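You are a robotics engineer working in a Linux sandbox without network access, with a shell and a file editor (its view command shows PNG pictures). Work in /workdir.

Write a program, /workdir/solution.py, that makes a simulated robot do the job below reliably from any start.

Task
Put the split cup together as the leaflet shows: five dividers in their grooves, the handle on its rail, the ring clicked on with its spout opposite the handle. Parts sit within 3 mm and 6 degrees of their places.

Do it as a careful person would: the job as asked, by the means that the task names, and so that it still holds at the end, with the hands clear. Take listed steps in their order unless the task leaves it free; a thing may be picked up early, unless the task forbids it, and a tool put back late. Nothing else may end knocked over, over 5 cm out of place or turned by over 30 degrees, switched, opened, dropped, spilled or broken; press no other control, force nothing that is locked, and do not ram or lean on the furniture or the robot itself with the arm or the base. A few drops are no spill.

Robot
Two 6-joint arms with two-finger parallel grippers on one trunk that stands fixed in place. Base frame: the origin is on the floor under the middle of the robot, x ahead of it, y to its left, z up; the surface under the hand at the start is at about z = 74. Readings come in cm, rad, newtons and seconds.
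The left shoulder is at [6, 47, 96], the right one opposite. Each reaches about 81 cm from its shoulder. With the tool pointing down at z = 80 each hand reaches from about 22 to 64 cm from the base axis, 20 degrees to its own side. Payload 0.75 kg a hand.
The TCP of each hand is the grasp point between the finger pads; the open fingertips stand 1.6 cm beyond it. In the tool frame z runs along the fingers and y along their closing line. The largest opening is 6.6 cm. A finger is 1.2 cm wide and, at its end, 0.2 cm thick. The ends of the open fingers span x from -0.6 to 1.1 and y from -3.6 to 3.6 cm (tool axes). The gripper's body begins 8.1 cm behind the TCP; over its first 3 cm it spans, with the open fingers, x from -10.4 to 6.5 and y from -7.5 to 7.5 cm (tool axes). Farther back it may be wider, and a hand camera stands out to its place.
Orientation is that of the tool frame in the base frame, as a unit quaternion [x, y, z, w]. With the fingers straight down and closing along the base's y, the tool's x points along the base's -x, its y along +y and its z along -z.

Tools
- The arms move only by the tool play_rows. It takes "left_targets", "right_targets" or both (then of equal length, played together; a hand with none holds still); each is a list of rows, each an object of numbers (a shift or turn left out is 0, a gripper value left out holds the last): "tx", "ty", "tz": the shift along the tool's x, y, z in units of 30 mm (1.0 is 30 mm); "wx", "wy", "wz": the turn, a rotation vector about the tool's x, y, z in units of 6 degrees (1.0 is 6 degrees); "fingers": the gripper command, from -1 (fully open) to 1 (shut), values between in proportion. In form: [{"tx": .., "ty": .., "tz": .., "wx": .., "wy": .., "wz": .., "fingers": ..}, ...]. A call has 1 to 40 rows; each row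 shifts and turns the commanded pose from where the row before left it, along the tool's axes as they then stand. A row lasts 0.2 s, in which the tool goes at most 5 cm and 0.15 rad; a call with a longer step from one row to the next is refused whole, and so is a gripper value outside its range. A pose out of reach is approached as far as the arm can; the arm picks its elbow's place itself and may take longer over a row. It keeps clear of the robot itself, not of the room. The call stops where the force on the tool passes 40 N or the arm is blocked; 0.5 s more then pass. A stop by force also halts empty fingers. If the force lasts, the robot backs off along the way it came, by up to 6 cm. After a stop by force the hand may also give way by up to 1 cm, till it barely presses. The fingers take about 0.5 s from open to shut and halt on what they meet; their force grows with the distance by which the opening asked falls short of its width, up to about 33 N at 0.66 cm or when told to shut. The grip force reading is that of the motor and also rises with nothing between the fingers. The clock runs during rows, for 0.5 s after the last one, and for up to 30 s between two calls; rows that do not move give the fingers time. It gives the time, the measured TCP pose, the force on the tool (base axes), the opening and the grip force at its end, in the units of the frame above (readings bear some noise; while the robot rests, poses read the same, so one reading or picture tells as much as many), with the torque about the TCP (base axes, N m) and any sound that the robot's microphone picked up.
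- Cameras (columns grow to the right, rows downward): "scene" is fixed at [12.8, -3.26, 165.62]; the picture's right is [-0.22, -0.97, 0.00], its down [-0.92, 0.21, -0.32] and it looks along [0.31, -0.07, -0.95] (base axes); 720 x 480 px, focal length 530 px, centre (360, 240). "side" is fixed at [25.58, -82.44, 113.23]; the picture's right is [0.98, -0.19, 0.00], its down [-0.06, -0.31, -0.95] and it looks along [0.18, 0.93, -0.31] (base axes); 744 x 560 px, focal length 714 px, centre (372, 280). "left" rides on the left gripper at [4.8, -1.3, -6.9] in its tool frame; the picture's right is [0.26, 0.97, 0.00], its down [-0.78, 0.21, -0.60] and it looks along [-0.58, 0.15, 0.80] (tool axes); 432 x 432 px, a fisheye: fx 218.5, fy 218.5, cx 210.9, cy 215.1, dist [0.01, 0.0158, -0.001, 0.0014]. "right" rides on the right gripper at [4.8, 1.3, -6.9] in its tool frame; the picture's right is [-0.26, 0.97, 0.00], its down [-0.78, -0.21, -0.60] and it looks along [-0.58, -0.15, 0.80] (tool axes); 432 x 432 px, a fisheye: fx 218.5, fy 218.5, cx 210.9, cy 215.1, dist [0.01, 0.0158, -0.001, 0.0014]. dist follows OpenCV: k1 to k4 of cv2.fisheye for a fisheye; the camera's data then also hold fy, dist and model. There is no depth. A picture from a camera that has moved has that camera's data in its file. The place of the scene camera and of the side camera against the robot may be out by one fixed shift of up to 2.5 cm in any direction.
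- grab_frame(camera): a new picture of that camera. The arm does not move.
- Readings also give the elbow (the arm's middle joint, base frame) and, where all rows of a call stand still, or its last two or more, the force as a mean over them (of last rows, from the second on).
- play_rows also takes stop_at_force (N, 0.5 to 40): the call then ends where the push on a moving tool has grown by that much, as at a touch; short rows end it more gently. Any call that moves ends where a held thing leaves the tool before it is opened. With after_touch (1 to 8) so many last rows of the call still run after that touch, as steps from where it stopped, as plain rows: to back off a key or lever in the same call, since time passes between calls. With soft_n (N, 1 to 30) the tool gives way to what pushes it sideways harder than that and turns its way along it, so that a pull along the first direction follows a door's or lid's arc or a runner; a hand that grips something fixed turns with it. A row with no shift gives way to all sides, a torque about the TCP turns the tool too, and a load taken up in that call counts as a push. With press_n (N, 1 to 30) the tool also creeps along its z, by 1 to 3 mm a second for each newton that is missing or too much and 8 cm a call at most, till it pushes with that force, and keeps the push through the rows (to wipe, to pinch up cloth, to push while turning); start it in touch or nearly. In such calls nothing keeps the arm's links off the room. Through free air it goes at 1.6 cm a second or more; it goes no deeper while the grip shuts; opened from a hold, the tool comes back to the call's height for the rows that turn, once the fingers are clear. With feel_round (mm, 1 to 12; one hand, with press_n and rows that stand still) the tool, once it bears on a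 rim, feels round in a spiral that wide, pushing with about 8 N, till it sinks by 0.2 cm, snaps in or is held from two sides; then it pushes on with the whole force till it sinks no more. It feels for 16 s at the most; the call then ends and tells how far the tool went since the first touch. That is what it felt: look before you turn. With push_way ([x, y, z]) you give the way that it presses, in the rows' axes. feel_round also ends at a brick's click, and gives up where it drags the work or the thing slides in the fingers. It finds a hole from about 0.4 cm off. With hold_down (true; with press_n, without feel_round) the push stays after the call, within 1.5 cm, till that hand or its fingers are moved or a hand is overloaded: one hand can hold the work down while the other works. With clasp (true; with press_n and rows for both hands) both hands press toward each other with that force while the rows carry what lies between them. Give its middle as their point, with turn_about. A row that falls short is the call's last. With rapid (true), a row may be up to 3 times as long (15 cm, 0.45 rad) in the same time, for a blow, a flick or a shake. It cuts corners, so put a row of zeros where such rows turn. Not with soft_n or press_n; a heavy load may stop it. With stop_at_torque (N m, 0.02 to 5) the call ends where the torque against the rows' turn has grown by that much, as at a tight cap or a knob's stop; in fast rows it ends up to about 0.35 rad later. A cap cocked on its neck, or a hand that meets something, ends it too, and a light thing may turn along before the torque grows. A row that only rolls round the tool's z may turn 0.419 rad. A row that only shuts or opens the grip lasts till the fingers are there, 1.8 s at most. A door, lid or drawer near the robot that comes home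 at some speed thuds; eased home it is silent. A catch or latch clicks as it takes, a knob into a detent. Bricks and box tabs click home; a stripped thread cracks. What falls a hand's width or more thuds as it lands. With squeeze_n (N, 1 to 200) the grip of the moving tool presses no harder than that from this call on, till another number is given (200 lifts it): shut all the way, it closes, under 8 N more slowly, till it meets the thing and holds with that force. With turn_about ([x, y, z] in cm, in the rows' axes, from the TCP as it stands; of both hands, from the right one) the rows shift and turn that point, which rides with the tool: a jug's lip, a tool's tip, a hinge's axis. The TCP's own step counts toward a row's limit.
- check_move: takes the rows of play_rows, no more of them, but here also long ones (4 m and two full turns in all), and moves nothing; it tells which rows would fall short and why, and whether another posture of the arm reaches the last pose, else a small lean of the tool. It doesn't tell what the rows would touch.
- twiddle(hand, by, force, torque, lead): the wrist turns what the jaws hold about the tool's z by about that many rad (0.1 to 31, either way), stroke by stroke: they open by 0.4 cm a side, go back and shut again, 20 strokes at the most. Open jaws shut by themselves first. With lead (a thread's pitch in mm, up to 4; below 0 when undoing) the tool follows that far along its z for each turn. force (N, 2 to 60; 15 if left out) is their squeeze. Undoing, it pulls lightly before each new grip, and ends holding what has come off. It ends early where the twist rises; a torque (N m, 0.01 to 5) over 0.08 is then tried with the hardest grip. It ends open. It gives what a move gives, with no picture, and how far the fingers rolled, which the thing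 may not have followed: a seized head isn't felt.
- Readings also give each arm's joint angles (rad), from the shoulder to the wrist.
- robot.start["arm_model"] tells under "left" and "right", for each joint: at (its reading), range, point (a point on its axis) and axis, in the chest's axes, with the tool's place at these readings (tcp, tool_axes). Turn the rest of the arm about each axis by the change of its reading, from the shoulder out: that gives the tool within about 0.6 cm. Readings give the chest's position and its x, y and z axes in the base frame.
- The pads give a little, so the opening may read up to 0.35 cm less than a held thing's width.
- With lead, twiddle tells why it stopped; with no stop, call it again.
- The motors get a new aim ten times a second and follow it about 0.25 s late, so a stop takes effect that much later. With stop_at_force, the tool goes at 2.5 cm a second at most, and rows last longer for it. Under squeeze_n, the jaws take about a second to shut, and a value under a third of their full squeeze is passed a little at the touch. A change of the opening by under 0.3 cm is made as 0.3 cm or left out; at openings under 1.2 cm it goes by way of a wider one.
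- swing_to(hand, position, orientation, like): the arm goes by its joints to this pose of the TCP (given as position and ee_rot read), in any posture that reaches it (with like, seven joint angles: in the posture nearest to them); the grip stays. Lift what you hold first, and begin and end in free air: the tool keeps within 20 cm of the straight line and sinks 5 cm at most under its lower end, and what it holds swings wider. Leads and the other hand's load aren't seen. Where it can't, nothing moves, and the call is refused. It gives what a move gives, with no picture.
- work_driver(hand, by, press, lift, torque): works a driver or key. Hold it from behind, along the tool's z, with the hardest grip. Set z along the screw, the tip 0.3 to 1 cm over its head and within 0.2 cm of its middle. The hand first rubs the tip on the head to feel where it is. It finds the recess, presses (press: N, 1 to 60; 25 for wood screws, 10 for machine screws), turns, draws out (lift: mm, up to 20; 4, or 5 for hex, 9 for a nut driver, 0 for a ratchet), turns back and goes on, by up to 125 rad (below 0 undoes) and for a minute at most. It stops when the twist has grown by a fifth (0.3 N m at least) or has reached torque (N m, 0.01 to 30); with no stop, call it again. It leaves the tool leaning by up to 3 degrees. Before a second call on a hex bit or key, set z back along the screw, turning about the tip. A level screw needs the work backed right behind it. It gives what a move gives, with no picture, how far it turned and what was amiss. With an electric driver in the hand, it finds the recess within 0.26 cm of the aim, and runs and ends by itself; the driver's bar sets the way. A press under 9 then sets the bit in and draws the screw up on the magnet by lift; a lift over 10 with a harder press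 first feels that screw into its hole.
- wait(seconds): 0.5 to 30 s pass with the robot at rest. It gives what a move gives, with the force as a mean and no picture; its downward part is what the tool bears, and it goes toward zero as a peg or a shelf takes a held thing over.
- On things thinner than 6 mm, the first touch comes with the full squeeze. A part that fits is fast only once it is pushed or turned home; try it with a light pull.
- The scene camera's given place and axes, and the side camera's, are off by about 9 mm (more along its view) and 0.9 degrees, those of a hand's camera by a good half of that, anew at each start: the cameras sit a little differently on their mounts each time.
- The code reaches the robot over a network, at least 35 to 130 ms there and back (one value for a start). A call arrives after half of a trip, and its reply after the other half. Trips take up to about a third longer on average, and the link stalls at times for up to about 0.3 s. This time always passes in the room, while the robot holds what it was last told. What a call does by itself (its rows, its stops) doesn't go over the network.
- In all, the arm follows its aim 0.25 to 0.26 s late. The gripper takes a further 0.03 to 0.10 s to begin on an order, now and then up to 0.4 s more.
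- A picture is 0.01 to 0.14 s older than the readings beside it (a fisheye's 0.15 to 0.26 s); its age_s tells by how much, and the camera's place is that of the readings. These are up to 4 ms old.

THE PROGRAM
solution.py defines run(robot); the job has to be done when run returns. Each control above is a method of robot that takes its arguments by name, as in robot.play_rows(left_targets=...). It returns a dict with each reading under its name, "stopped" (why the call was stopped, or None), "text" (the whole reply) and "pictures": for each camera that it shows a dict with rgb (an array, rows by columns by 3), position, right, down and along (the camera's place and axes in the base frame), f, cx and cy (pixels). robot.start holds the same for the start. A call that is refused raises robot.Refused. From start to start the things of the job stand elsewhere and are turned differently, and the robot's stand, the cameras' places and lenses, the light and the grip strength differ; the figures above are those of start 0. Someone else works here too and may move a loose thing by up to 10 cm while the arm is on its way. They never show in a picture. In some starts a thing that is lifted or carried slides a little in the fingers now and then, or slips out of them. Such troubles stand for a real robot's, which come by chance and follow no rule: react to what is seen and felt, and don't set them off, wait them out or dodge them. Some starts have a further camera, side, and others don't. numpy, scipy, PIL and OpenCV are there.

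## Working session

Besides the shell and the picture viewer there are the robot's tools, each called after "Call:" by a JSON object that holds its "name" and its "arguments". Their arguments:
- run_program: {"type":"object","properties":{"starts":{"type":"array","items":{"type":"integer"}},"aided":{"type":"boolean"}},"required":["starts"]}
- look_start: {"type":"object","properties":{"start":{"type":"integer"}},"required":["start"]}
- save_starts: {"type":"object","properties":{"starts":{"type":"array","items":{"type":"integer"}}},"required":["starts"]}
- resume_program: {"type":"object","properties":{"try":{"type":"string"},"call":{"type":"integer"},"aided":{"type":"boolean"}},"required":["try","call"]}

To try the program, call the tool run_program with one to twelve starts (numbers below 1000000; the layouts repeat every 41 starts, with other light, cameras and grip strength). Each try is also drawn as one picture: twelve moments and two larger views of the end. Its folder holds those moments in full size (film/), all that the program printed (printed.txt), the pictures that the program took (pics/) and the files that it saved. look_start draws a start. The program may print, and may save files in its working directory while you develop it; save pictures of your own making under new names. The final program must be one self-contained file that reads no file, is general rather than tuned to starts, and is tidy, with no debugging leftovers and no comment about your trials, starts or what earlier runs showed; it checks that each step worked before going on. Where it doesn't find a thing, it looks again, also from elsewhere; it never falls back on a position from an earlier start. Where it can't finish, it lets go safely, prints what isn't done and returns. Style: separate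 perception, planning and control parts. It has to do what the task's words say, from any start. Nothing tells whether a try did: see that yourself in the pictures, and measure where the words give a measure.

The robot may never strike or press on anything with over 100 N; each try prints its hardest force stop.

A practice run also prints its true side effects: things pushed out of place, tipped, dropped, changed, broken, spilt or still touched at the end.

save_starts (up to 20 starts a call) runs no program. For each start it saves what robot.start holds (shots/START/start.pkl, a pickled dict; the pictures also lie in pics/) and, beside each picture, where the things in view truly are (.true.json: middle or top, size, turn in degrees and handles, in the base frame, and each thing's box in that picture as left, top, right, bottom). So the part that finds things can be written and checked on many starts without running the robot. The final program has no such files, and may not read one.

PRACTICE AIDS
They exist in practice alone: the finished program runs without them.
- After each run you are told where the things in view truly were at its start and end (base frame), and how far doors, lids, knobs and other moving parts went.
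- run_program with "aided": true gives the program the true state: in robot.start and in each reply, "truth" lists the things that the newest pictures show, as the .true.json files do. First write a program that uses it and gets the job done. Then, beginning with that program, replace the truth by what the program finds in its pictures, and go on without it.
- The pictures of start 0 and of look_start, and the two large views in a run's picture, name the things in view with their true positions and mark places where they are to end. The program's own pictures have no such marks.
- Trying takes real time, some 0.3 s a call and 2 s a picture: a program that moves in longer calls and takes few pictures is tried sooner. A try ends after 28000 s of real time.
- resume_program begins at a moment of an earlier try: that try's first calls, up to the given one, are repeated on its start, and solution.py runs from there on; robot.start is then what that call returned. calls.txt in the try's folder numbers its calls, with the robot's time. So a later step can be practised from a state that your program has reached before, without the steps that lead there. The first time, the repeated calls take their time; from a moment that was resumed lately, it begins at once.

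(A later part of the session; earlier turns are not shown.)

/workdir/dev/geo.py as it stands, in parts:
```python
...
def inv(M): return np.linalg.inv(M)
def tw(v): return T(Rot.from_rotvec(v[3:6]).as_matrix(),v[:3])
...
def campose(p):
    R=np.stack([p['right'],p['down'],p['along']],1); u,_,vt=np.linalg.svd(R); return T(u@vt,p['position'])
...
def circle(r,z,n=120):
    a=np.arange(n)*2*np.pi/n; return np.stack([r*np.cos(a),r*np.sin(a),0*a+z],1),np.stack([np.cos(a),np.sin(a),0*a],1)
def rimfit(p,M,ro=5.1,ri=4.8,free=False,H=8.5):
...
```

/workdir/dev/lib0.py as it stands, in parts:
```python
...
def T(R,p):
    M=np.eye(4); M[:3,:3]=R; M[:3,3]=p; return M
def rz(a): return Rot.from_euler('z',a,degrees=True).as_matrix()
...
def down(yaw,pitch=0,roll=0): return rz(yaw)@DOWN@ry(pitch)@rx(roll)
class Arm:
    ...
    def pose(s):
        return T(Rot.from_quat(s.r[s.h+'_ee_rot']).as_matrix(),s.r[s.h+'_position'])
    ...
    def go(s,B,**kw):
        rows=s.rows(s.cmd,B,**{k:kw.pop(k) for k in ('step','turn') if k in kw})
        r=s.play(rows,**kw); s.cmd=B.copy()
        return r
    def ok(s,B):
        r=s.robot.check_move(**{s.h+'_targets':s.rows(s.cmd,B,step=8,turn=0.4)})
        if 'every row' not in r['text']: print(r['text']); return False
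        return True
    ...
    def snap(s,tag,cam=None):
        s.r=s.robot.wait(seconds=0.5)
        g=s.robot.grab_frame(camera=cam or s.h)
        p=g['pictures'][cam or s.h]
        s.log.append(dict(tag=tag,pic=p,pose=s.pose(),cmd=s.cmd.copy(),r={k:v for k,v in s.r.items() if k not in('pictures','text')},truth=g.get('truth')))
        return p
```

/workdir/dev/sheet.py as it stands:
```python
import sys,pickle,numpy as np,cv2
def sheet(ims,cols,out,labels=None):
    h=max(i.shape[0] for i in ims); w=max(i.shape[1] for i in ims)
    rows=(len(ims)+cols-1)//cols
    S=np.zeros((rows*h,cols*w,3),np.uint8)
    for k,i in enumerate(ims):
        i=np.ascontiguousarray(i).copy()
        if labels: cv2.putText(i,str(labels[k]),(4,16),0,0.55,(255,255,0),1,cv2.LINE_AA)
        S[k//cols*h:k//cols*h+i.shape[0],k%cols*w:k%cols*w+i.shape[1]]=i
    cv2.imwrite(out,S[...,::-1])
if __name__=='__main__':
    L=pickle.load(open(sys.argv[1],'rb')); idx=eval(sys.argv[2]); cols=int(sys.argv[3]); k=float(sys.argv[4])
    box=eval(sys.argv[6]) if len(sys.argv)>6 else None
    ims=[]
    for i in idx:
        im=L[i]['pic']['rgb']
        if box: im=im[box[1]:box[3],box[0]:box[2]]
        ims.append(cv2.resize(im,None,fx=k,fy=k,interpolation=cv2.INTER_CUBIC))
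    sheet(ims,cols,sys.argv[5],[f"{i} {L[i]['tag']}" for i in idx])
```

View /workdir/view/a.png

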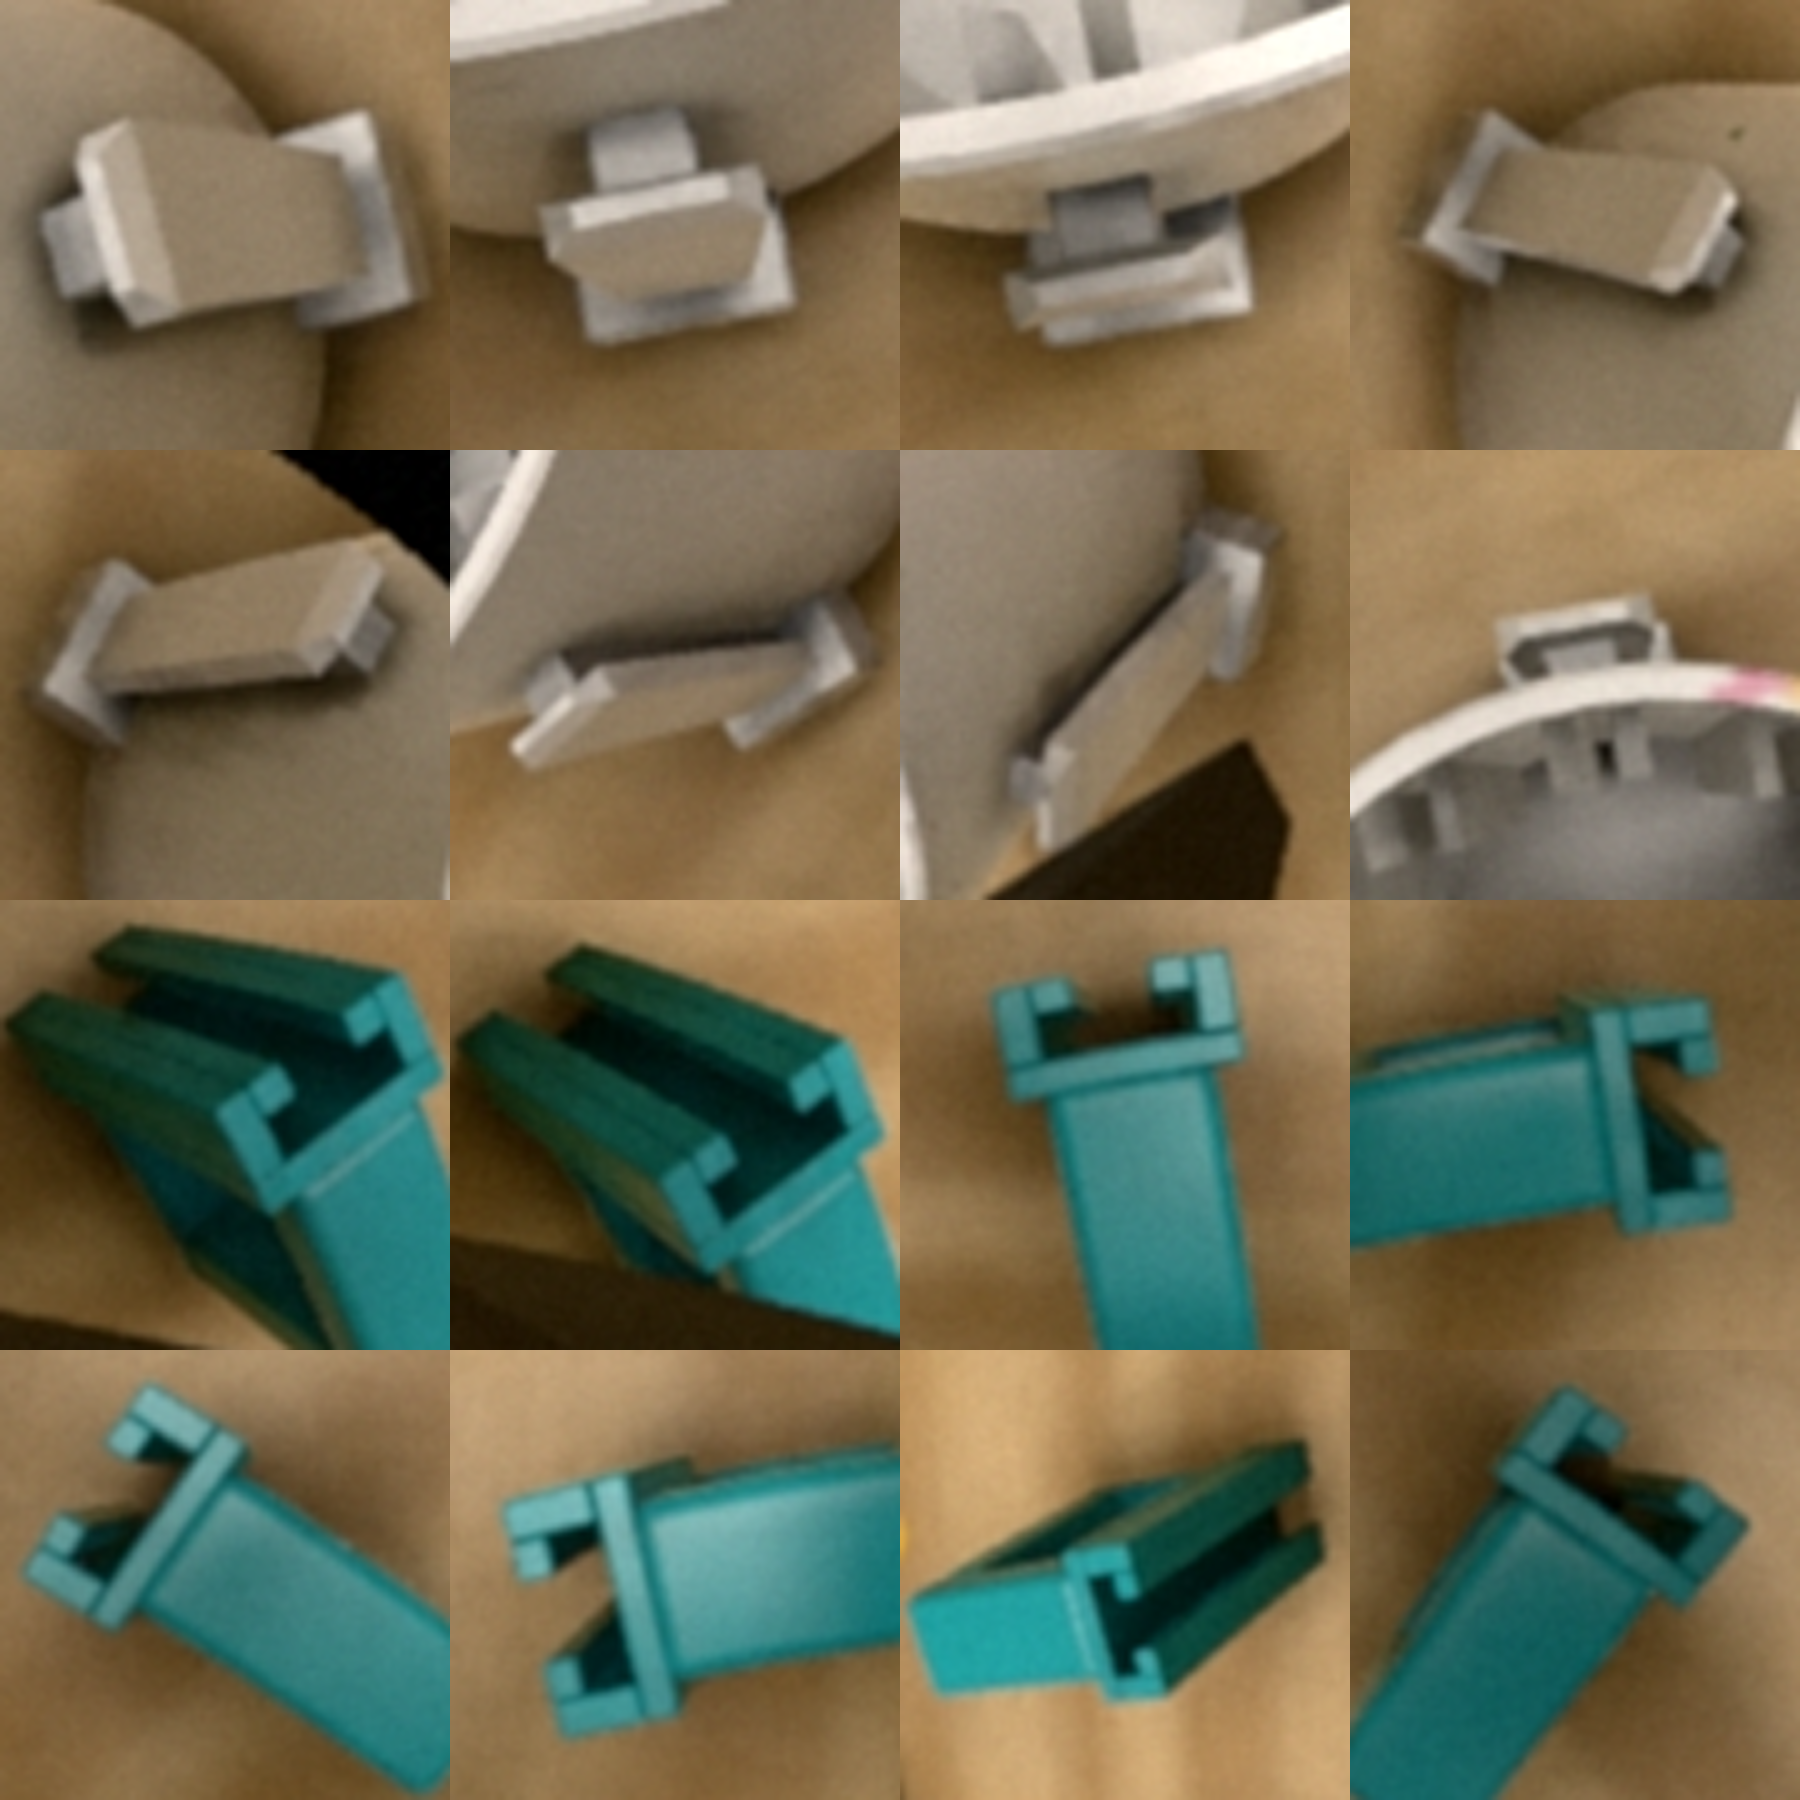

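```bash
cd /workdir/dev; cat > kin0.py <<'E'
import numpy as np
from scipy.spatial.transform import Rotation as Rot
def Rz(a): c,s=np.cos(a),np.sin(a); return np.array([[c,-s,0],[s,c,0],[0,0,1]])
def Ry(a): c,s=np.cos(a),np.sin(a); return np.array([[c,0,s],[0,1,0],[-s,0,c]])
LT=19.97
def fk(h,q):
    s=1 if h=='right' else -1
    R=Rz(s*q[0])@Ry(q[1]); p=np.array([6,-47*s,96.])+R@[6,0,30]; R=R@Ry(q[2]); p=p+R@[0,0,30]
    R=R@Rz(s*q[3])@Ry(q[4])@Rz(s*q[5]); M=np.eye(4); M[:3,:3]=R; M[:3,3]=p+LT*R[:,2]; return M
def ik(h,M):
    s=1 if h=='right' else -1
    w=M[:3,3]-LT*M[:3,2]-[6,-47*s,96.]; a=np.arctan2(w[1],w[0]); d=np.linalg.norm(w); l1=np.hypot(6,30); o=np.arctan2(6,30)
    b=np.arccos((d*d-l1*l1-900)/(60*l1)); q2=np.arctan2(np.hypot(w[0],w[1]),w[2])-np.arctan2(30*np.sin(b),l1+30*np.cos(b))-o; q3=b+o
    W=(Rz(a)@Ry(q2+q3)).T@M[:3,:3]
    return np.array([s*a,q2,q3,s*np.arctan2(W[1,2],W[0,2]),np.arccos(W[2,2]),s*np.arctan2(W[2,1],-W[2,0])])
def qof(r,h): return np.delete(np.array(r[h+'_joint angles']),2)
E
cat > m5.py <<'E'
from geo import *; from kin0 import *
L=pickle.load(open('../runs/004_start0/log.pkl','rb'))
for l in L[:46:4]:
    q=qof(l['r'],'right'); F=fk('right',q); D=inv(l['pose'])@campose(l['pic'])
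    print(np.round(l['pose'][:3,3]-F[:3,3],2),np.round(ik('right',l['pose'])-q,4),np.round(ik('right',l['cmd'])-q,3),np.round(D[:3,3],2),np.round(D[:3,2],3),l['r']['chest position'])
E
python3 m5.py
cd /workdir; cat > solution.py <<'E'
import sys; sys.path.insert(0,'/workdir/dev')
from lib0 import *; from kin0 import *
def run(robot):
    R=Arm(robot,'right'); L=Arm(robot,'left')
    tr={t['name']:t for t in robot.start['truth']}
    c=tr['split cup']; cup=np.array(c['centre'])*[1,1,0]-rz(c['yaw'])@[.6,0,0]
    A=R if cup[1]<0 else L; O=L if A is R else R; s=1 if A is R else -1
    O.go(T(down(0),[28,38*s,105]))
    az=np.degrees(np.arctan2(cup[1]+47*s,cup[0]-6))
    for yaw,pitch,roll,off in ((0,0,0,(0,0,90)),(0,-20,0,(-3,0,90)),(0,-25,0,(-8,0,94)),(0,0,0,(-6,0,90)),(0,0,20,(-4,6,90)),(0,0,-20,(-4,-6,90)),(70,0,0,(-3,0,88)),(70,0,-20,(-5,0,92)),(130,0,0,(-2,0,88)),(130,15,0,(-5,0,88)),(-70,0,0,(-3,0,88)),(-70,0,20,(-5,0,92)),(-130,0,0,(-2,0,88)),(-130,15,0,(-5,0,88)),(0,-30,0,(-12,0,90)),(0,-10,0,(-2,0,98))):
        B=T(down(az+yaw,pitch,roll),cup+rz(az)@off)
        if np.isfinite(ik(A.h,B)).all() and A.ok(B): A.go(B); A.snap((yaw,pitch,roll,off))
    B=T(down(az,-15),np.array([6,-47*s,92])+rz(az)@[52,0,0]); A.go(B)
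    q0=ik(A.h,B); data=[]
    for k in range(60):
        ph=k/30.; tri=2*abs(2*((ph+.25)%1)-1)-1
        q=q0+tri*np.array([.02,.03,.03,.04,.04,.04])
        r=A.go(fk(A.h,q)); data.append((q,qof(r,A.h),A.pose(),r[A.h+'_ft_force']))
    pickle.dump((A.h,A.log,data,tr),open('log.pkl','wb'))
E
```

```text
[-0.04 -0.07 -0.04] [-0.0008 -0.0004  0.002   0.0009  0.0011 -0.0015] [ 0.001  0.013 -0.003  0.     0.002  0.001] [ 4.91  1.35 -6.91] [-0.578 -0.152  0.801] [-0.0, -0.01, 95.99]
[-0.06 -0.06 -0.02] [-0.     -0.0016  0.0033  0.0006 -0.0002 -0.0009] [ 0.001 -0.003 -0.009  0.007  0.005 -0.012] [ 4.73  1.39 -6.95] [-0.578 -0.155  0.801] [-0.0, -0.01, 95.99]
[-0.04 -0.   -0.01] [-0.0003 -0.0006  0.0015  0.0024 -0.0008 -0.0001] [ 0.    -0.019  0.004  0.009 -0.006 -0.008] [ 4.65  1.19 -6.97] [-0.575 -0.155  0.803] [-0.0, -0.01, 95.99]
[0.02 0.   0.03] [-0.0005 -0.0005 -0.0002  0.0004 -0.0002 -0.0011] [-0.004 -0.017 -0.001  0.007 -0.006  0.006] [ 4.76  1.41 -6.94] [-0.578 -0.155  0.801] [-0.0, -0.01, 95.99]
[-0.04 -0.07 -0.02] [-0.0005 -0.002   0.0039  0.0001 -0.0014 -0.0014] [-0.004 -0.012 -0.002  0.002 -0.003  0.003] [ 4.9   1.33 -6.96] [-0.578 -0.153  0.802] [-0.0, -0.01, 95.99]
[-0.02 -0.03  0.01] [-0.0003  0.0005 -0.0011  0.0004  0.0032  0.0003] [ 0.005 -0.006 -0.013  0.002  0.005  0.008] [ 4.81  1.11 -6.96] [-0.574 -0.151  0.804] [-0.0, -0.01, 95.99]
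[ 0.   -0.01  0.04] [-0.0002 -0.0008  0.0004  0.0001  0.0003 -0.0002] [ 0.002 -0.036  0.03  -0.002 -0.021 -0.01 ] [ 4.77  1.41 -6.92] [-0.579 -0.155  0.801] [-0.0, -0.01, 95.99]
[ 0.04 -0.04  0.05] [-0.0011 -0.0032  0.0045  0.0002 -0.0044  0.0005] [-0.007 -0.027  0.009  0.002 -0.008  0.005] [ 4.91  1.33 -6.94] [-0.577 -0.153  0.803] [-0.0, -0.01, 95.99]
[-0.04 -0.02  0.02] [ 0.0012 -0.0022  0.0027 -0.0029 -0.0018  0.004 ] [-0.009  0.006  0.    -0.005  0.002 -0.007] [ 4.85  1.36 -6.97] [-0.578 -0.151  0.802] [-0.0, -0.01, 95.99]
[-0.01 -0.02  0.04] [-0.0009 -0.0025  0.0023  0.0014 -0.0022 -0.0006] [ 0.    -0.012 -0.009 -0.007  0.001  0.002] [ 4.68  1.36 -6.94] [-0.577 -0.154  0.802] [-0.0, -0.01, 95.99]
[-0.   -0.03  0.05] [-0.0012 -0.0023  0.0018  0.001  -0.0013 -0.0001] [-0.003 -0.008 -0.011 -0.007  0.008  0.007] [ 4.76  1.4  -6.92] [-0.578 -0.153  0.802] [-0.0, -0.01, 95.99]
[-0.07  0.    0.05] [ 0.0017 -0.0023  0.0017 -0.0018  0.001   0.0013] [-0.001 -0.013 -0.007 -0.007  0.006 -0.001] [ 4.86  1.19 -6.91] [-0.575 -0.153  0.804] [-0.0, -0.01, 95.99]
```

Call:
{"name": "run_program", "arguments": {"starts": [0,3,5,16], "aided": true}}

```text
start 0: the program ran to its end; ended at 88 s after 114 calls; force stops 0; side effects: none; picture: runs/006_start0/film.png
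truly, at the start (base frame, cm): split cup middle [35.2, -11.7, 78.2], turned -19.0 degrees; blue divider middle [38.4, 7.7, 78.5], turned -112.0 degrees; yellow divider middle [46.3, 4.4, 78.5], turned -112.0 degrees; yellow divider middle [30.8, 10.8, 78.5], turned -112.0 degrees; red divider middle [34.5, 9.3, 78.5], turned -112.0 degrees; red divider middle [42.3, 6.1, 78.5], turned -112.0 degrees; cup handle middle [47.2, -7.8, 76.9], turned 14.0 degrees; spout ring middle [42.1, -28.7, 75.3], turned 179.0 degrees; divider rack middle [38.5, 7.7, 75.1], turned -112.0 degrees; split cup leaflet middle [70.7, -7.2, 87.3], turned -70.0 degrees
truly, at the end (base frame, cm): split cup middle [35.2, -11.7, 78.2], turned -19.0 degrees; blue divider middle [38.4, 7.7, 78.5], turned -112.0 degrees; yellow divider middle [46.3, 4.4, 78.5], turned -112.0 degrees; yellow divider middle [30.8, 10.8, 78.5], turned -112.0 degrees; red divider middle [34.5, 9.3, 78.5], turned -112.0 degrees; red divider middle [42.3, 6.1, 78.5], turned -112.0 degrees; cup handle middle [47.2, -7.8, 76.9], turned 14.0 degrees; spout ring middle [42.1, -28.7, 75.3], turned 179.0 degrees; divider rack middle [38.5, 7.7, 75.1], turned -112.0 degrees; split cup leaflet middle [70.7, -7.2, 87.3], turned -70.0 degrees; red painting middle [32.6, 55.0, 74.8], turned -96.0 degrees; purple painting middle [45.6, 55.0, 74.8], turned -82.0 degrees
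right hand would fall short: row 3, 4, 5, 6, 7 (row 3: joint 6 at its end (1 is at the shoulder); short by 0.2 cm and 0.279 rad; another posture of the arm reaches the last pose)
right hand would fall short: row 3, 4, 5, 6, 7, 8 (row 3: joint 6 at its end (1 is at the shoulder); short by 0.4 cm and 0.227 rad; another posture of the arm reaches the last pose)
right hand would fall short: row 3, 4, 5 (row 3: joint 6 at its end (1 is at the shoulder); short by 0.3 cm and 0.175 rad; another posture of the arm reaches the last pose)
right hand would fall short: row 3, 4, 5 (row 3: joint 6 at its end (1 is at the shoulder); short by 0.2 cm and 0.227 rad; another posture of the arm reaches the last pose)

start 3: the program ran to its end; ended at 92 s after 114 calls; force stops 0; side effects: none; picture: runs/006_start3/film.png
truly, at the start (base frame, cm): split cup middle [38.9, 3.4, 78.2], turned 37.0 degrees; blue divider middle [30.5, 24.9, 78.5], turned -63.0 degrees; yellow divider middle [38.2, 28.7, 78.5], turned -63.0 degrees; yellow divider middle [23.2, 21.2, 78.5], turned -63.0 degrees; red divider middle [26.7, 23.0, 78.5], turned -63.0 degrees; red divider middle [34.2, 26.8, 78.5], turned -63.0 degrees; cup handle middle [51.3, 15.4, 76.9], turned 139.0 degrees; spout ring middle [37.6, -14.8, 75.3], turned 163.0 degrees; purple painting middle [40.6, 60.0, 74.8], turned -82.0 degrees; divider rack middle [30.6, 24.9, 75.1], turned -63.0 degrees; red painting middle [27.6, 60.0, 74.8], turned -96.0 degrees; split cup leaflet middle [67.9, 3.5, 87.3], turned -86.0 degrees
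truly, at the end (base frame, cm): split cup middle [38.9, 3.4, 78.2], turned 37.0 degrees; blue divider middle [30.5, 24.9, 78.5], turned -63.0 degrees; yellow divider middle [38.2, 28.7, 78.5], turned -63.0 degrees; yellow divider middle [23.2, 21.2, 78.5], turned -63.0 degrees; red divider middle [26.7, 23.0, 78.5], turned -63.0 degrees; red divider middle [34.2, 26.8, 78.5], turned -63.0 degrees; cup handle middle [51.3, 15.4, 76.9], turned 139.0 degrees; spout ring middle [37.6, -14.8, 75.3], turned 163.0 degrees; divider rack middle [30.6, 24.9, 75.1], turned -63.0 degrees; split cup leaflet middle [67.9, 3.5, 87.3], turned -86.0 degrees
left hand would fall short: row 3, 4, 5, 6, 7 (row 3: joint 6 at its end (1 is at the shoulder); short by 0.3 cm and 0.314 rad; another posture of the arm reaches the last pose)
left hand would fall short: row 3, 4, 5, 6, 7, 8 (row 3: joint 6 at its end (1 is at the shoulder); short by 0.4 cm and 0.244 rad; another posture of the arm reaches the last pose)
left hand would fall short: row 3, 4, 5 (row 3: joint 6 at its end (1 is at the shoulder); short by 0.4 cm and 0.209 rad; another posture of the arm reaches the last pose)
left hand would fall short: row 3, 4, 5 (row 3: joint 6 at its end (1 is at the shoulder); short by 0.1 cm and 0.244 rad; another posture of the arm reaches the last pose)

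start 5: the program ran to its end; ended at 92 s after 114 calls; force stops 0; side effects: none; picture: runs/006_start5/film.png
truly, at the start (base frame, cm): split cup middle [30.9, -0.3, 78.2], turned -120.0 degrees; blue divider middle [38.6, 26.1, 78.5], turned -102.0 degrees; yellow divider middle [47.1, 24.3, 78.5], turned -102.0 degrees; yellow divider middle [30.6, 27.9, 78.5], turned -102.0 degrees; red divider middle [34.5, 27.0, 78.5], turned -102.0 degrees; red divider middle [42.7, 25.2, 78.5], turned -102.0 degrees; cup handle middle [46.3, 1.8, 76.9], turned -110.0 degrees; spout ring middle [31.1, -21.7, 75.3], turned -14.0 degrees; divider rack middle [38.7, 26.1, 75.1], turned -102.0 degrees; split cup leaflet middle [70.5, 5.2, 87.3], turned -70.0 degrees
truly, at the end (base frame, cm): split cup middle [30.9, -0.3, 78.2], turned -120.0 degrees; blue divider middle [38.6, 26.1, 78.5], turned -102.0 degrees; yellow divider middle [47.1, 24.3, 78.5], turned -102.0 degrees; yellow divider middle [30.6, 27.9, 78.5], turned -102.0 degrees; red divider middle [34.5, 27.0, 78.5], turned -102.0 degrees; red divider middle [42.7, 25.2, 78.5], turned -102.0 degrees; cup handle middle [46.3, 1.8, 76.9], turned -110.0 degrees; spout ring middle [31.1, -21.7, 75.3], turned -14.0 degrees; divider rack middle [38.7, 26.1, 75.1], turned -102.0 degrees; split cup leaflet middle [70.5, 5.2, 87.3], turned -70.0 degrees
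left hand would fall short: row 3, 4, 5, 6, 7 (row 3: joint 6 at its end (1 is at the shoulder); short by 0.4 cm and 0.297 rad; another posture of the arm reaches the last pose)
left hand would fall short: row 3, 4, 5, 6, 7, 8 (row 3: joint 6 at its end (1 is at the shoulder); short by 0.4 cm and 0.244 rad; another posture of the arm reaches the last pose)
left hand would fall short: row 3, 4, 5 (row 3: joint 6 at its end (1 is at the shoulder); short by 0.4 cm and 0.209 rad; another posture of the arm reaches the last pose)
left hand would fall short: row 3, 4, 5 (row 3: joint 6 at its end (1 is at the shoulder); short by 0.1 cm and 0.244 rad; another posture of the arm reaches the last pose)

start 16: the program ran to its end; ended at 92 s after 114 calls; force stops 0; side effects: none; picture: runs/006_start16/film.png
truly, at the start (base frame, cm): split cup middle [36.0, 6.5, 78.2], turned 118.0 degrees; blue divider middle [35.7, 26.8, 78.5], turned -70.0 degrees; yellow divider middle [43.8, 29.7, 78.5], turned -70.0 degrees; yellow divider middle [28.0, 24.1, 78.5], turned -70.0 degrees; red divider middle [31.7, 25.4, 78.5], turned -70.0 degrees; red divider middle [39.7, 28.2, 78.5], turned -70.0 degrees; cup handle middle [35.6, -7.8, 76.9], turned -49.0 degrees; spout ring middle [30.0, -23.9, 75.3], turned 87.0 degrees; divider rack middle [35.8, 26.9, 75.1], turned -70.0 degrees; split cup leaflet middle [68.0, 8.9, 87.3], turned -81.0 degrees; purple painting middle [40.6, 60.0, 74.8], turned -82.0 degrees; red painting middle [27.6, 60.0, 74.8], turned -96.0 degrees; teal squeeze bottle middle [76.6, 44.5, 81.9], turned -90.0 degrees
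truly, at the end (base frame, cm): split cup middle [36.0, 6.5, 78.2], turned 118.0 degrees; blue divider middle [35.7, 26.8, 78.5], turned -70.0 degrees; yellow divider middle [43.8, 29.7, 78.5], turned -70.0 degrees; yellow divider middle [28.0, 24.1, 78.5], turned -70.0 degrees; red divider middle [31.7, 25.4, 78.5], turned -70.0 degrees; red divider middle [39.7, 28.2, 78.5], turned -70.0 degrees; cup handle middle [35.6, -7.8, 76.9], turned -49.0 degrees; spout ring middle [30.0, -23.9, 75.3], turned 87.0 degrees; divider rack middle [35.8, 26.9, 75.1], turned -70.0 degrees; split cup leaflet middle [68.0, 8.9, 87.3], turned -81.0 degrees
left hand would fall short: row 3, 4, 5, 6, 7 (row 3: joint 6 at its end (1 is at the shoulder); short by 0.4 cm and 0.297 rad; another posture of the arm reaches the last pose)
left hand would fall short: row 3, 4, 5, 6, 7, 8 (row 3: joint 6 at its end (1 is at the shoulder); short by 0.4 cm and 0.244 rad; another posture of the arm reaches the last pose)
left hand would fall short: row 3, 4, 5 (row 3: joint 6 at its end (1 is at the shoulder); short by 0.4 cm and 0.192 rad; another posture of the arm reaches the last pose)
left hand would fall short: row 3, 4, 5 (row 3: joint 6 at its end (1 is at the shoulder); short by 0.1 cm and 0.244 rad; another posture of the arm reaches the last pose)
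```

```bash
cd /workdir/dev; python3 -c "import matplotlib" ; cat > m6.py <<'E'
from geo import *; from kin0 import *
import os
def mount(h):
    s=1 if h=='right' else -1
    R=np.stack([[-.2565*s,.9665,0],[-.776,-.206*s,-.596],[-.5768,-.153*s,.8024]],1); u,_,vt=np.linalg.svd(R)
    return T(u@vt,[4.79,1.27*s,-6.94])
if __name__=='__main__':
  np.set_printoptions(precision=2,suppress=True,linewidth=160)
  for st in (0,3,5,16):
    h,L,data,tr=pickle.load(open(f'../runs/006_start{st}/log.pkl','rb')); c=tr['split cup']
    cup=T(rz(c['yaw']),np.array(c['centre'])*[1,1,0]-rz(c['yaw'])@[.62,0,0]+[0,0,74])
    if not os.path.exists(f'cm{st}.pkl'):
        O=[]
        for l in L:
            p=l['pic']; best=None
            for dx,dy in ((0,0),(1.5,0),(-1.5,0),(0,1.5),(0,-1.5)):
                M,e,_=rimfit(p,inv(l['pose']@mount(h))@T(np.eye(3),[dx,dy,0])@cup,ri=4.84)
                if best is None or e<best[1]: best=M,e
                if e<.2: break
            O.append(best)
        pickle.dump(O,open(f'cm{st}.pkl','wb'))
    O=pickle.load(open(f'cm{st}.pkl','rb')); keep=[i for i,o in enumerate(O) if o[1]<.26]
    def res(v,full=False):
        out=[]
        for i in keep:
            q=ik(h,L[i]['pose']); F=fk(h,q)
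            w=F[:3,3]-LT*F[:3,2]; sh=np.array([6,-47 if h=='right' else 47,96])
            g=np.array([0,np.hypot(*(w-sh)[:2])/50-1,np.sin(q[1]+q[2])-1,0,0,0])
            W=fk(h,q+v[:6]+g*np.r_[0,v[14:16],0,0,0])@mount(h)@tw(v[6:12])@O[i][0]
            out.append(np.r_[(W@[0,0,8.5,1])[:3]-cup[:3,3]-[v[12],v[13],8.5],np.degrees(W[:2,2])])
        out=np.array(out)
        if full: return out
        return np.r_[(out/[.05,.05,.05,.4,.4]).ravel(),v[:6]/.05,v[6:9]/.3,v[9:12]/.006,v[12:14]/.1,v[14:16]/.03]
    print('start',st,h,len(keep),len(O)); r0=res(np.zeros(16),True); print('raw mean',r0.mean(0),'sd',r0.std(0))
    o=least_squares(res,np.zeros(16),loss='soft_l1'); v=o.x; print('dq',np.degrees(v[:6]),'mount',v[6:9],np.degrees(v[9:12]),v[12:14],np.degrees(v[14:])); print(res(v,True).T)
    qc=np.array([d[0] for d in data]); q=np.array([ik(h,d[2]) for d in data])
    im=np.full((300,1800,3),255,np.uint8)
    for j in range(6):
        a=(qc[:,j]-qc[:,j].mean())*3000; b=(q[:,j]-qc[:,j].mean())*3000
        P=np.stack([150+300*j+a,150-b],1).astype(np.int32); cv2.polylines(im,[P],False,(0,0,0),1,cv2.LINE_AA); cv2.line(im,(300*j,300),(300*j+300,0),(255,0,0))
        for x,y in P: cv2.circle(im,(int(x),int(y)),2,(0,0,255),-1)
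    cv2.imwrite(f'../view/h{st}.png',im)
  cv2.imwrite('../view/a.png',np.vstack([cv2.imread(f'../view/h{s}.png') for s in (0,3,5,16)]))
E
python3 m6.py
```

```text
start 0 right 9 12
raw mean [ 0.55 -0.26  0.04 -0.5   0.57] sd [0.35 0.52 0.24 1.04 1.21]
dq [-0.54 -0.01 -0.3   0.85  0.58 -5.4 ] mount [ 0.53 -0.06  0.3 ] [-0.5   0.2   0.05] [0.01 0.02] [ 0.12 -0.99]
[[-0.01  0.    0.03 -0.04  0.    0.02 -0.03  0.02 -0.  ]
 [-0.   -0.02  0.04 -0.02 -0.02  0.02 -0.02  0.02  0.01]
 [ 0.04  0.01 -0.01  0.    0.01 -0.05  0.03 -0.02 -0.03]
 [ 0.2   0.22 -0.13  0.07  0.04 -0.14 -0.13  0.28  0.08]
 [ 0.35  0.09 -0.2   0.29  0.12 -0.39 -0.05 -0.21 -0.05]]
start 3 left 11 12
raw mean [-0.52 -0.86  0.06  1.43  3.47] sd [0.3  0.21 0.41 0.91 0.54]
dq [ 0.49  0.72 -1.39 -3.39  2.75  1.82] mount [-0.07 -0.01 -0.1 ] [-0.17 -0.15 -0.13] [-0.09  0.22] [-0.22 -2.05]
[[-0.02 -0.02  0.01  0.04 -0.03 -0.03  0.02  0.   -0.04  0.01  0.03]
 [ 0.04  0.02  0.   -0.05  0.03 -0.01 -0.01  0.02  0.03 -0.03 -0.02]
 [ 0.02  0.    0.   -0.06 -0.02  0.    0.03 -0.03  0.05  0.   -0.01]
 [ 0.21  0.11  0.21  0.05 -0.49 -0.11  0.43  0.15 -0.58  0.49 -0.3 ]
 [-0.18  0.38  0.09  0.2   0.09  0.08 -0.09  0.35  0.68 -0.37 -0.03]]
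start 5 left 5 12
raw mean [-0.22  0.05  0.48  2.38  1.52] sd [0.26 0.13 0.07 0.24 0.2 ]
dq [ 1.05  0.76 -0.71 -2.95 -0.1  -0.54] mount [ 0.12 -0.1   0.12] [-0.01  0.22  0.14] [0. 0.] [ 0.03 -0.11]
[[-0.    0.02  0.02 -0.02 -0.01]
 [ 0.03 -0.01 -0.03  0.03 -0.02]
 [-0.02  0.03 -0.01  0.02 -0.01]
 [ 0.06  0.1   0.05 -0.08  0.1 ]
 [ 0.14 -0.03  0.27  0.06 -0.26]]
start 16 left 11 12
raw mean [-0.49  1.05  0.48  3.13  0.65] sd [0.33 0.62 0.41 0.47 0.62]
dq [ 2.03  0.44 -0.55 -3.6  -1.28  1.06] mount [-0.31  0.18  0.81] [ 0.31 -0.21 -0.13] [ 0.09 -0.16] [ 0.43 -1.  ]
[[-0.02 -0.03  0.05  0.02 -0.02  0.02 -0.    0.02 -0.03 -0.01  0.02]
 [ 0.01  0.05 -0.01 -0.04 -0.06  0.02  0.01 -0.06 -0.    0.    0.02]
 [ 0.01  0.01 -0.03  0.01  0.01 -0.02  0.03 -0.05  0.01  0.04 -0.05]
 [ 0.4   0.21 -0.39 -0.37 -0.16 -0.11  0.05 -0.07 -0.47  0.18  0.17]
 [ 0.02 -0.18  0.07 -0.05 -0.07 -0.2   0.06 -0.06 -0.04 -0.71  0.29]]Traceback (most recent call last):
  File "<string>", line 1, in <module>
    import matplotlib
ModuleNotFoundError: No module named 'matplotlib'
```

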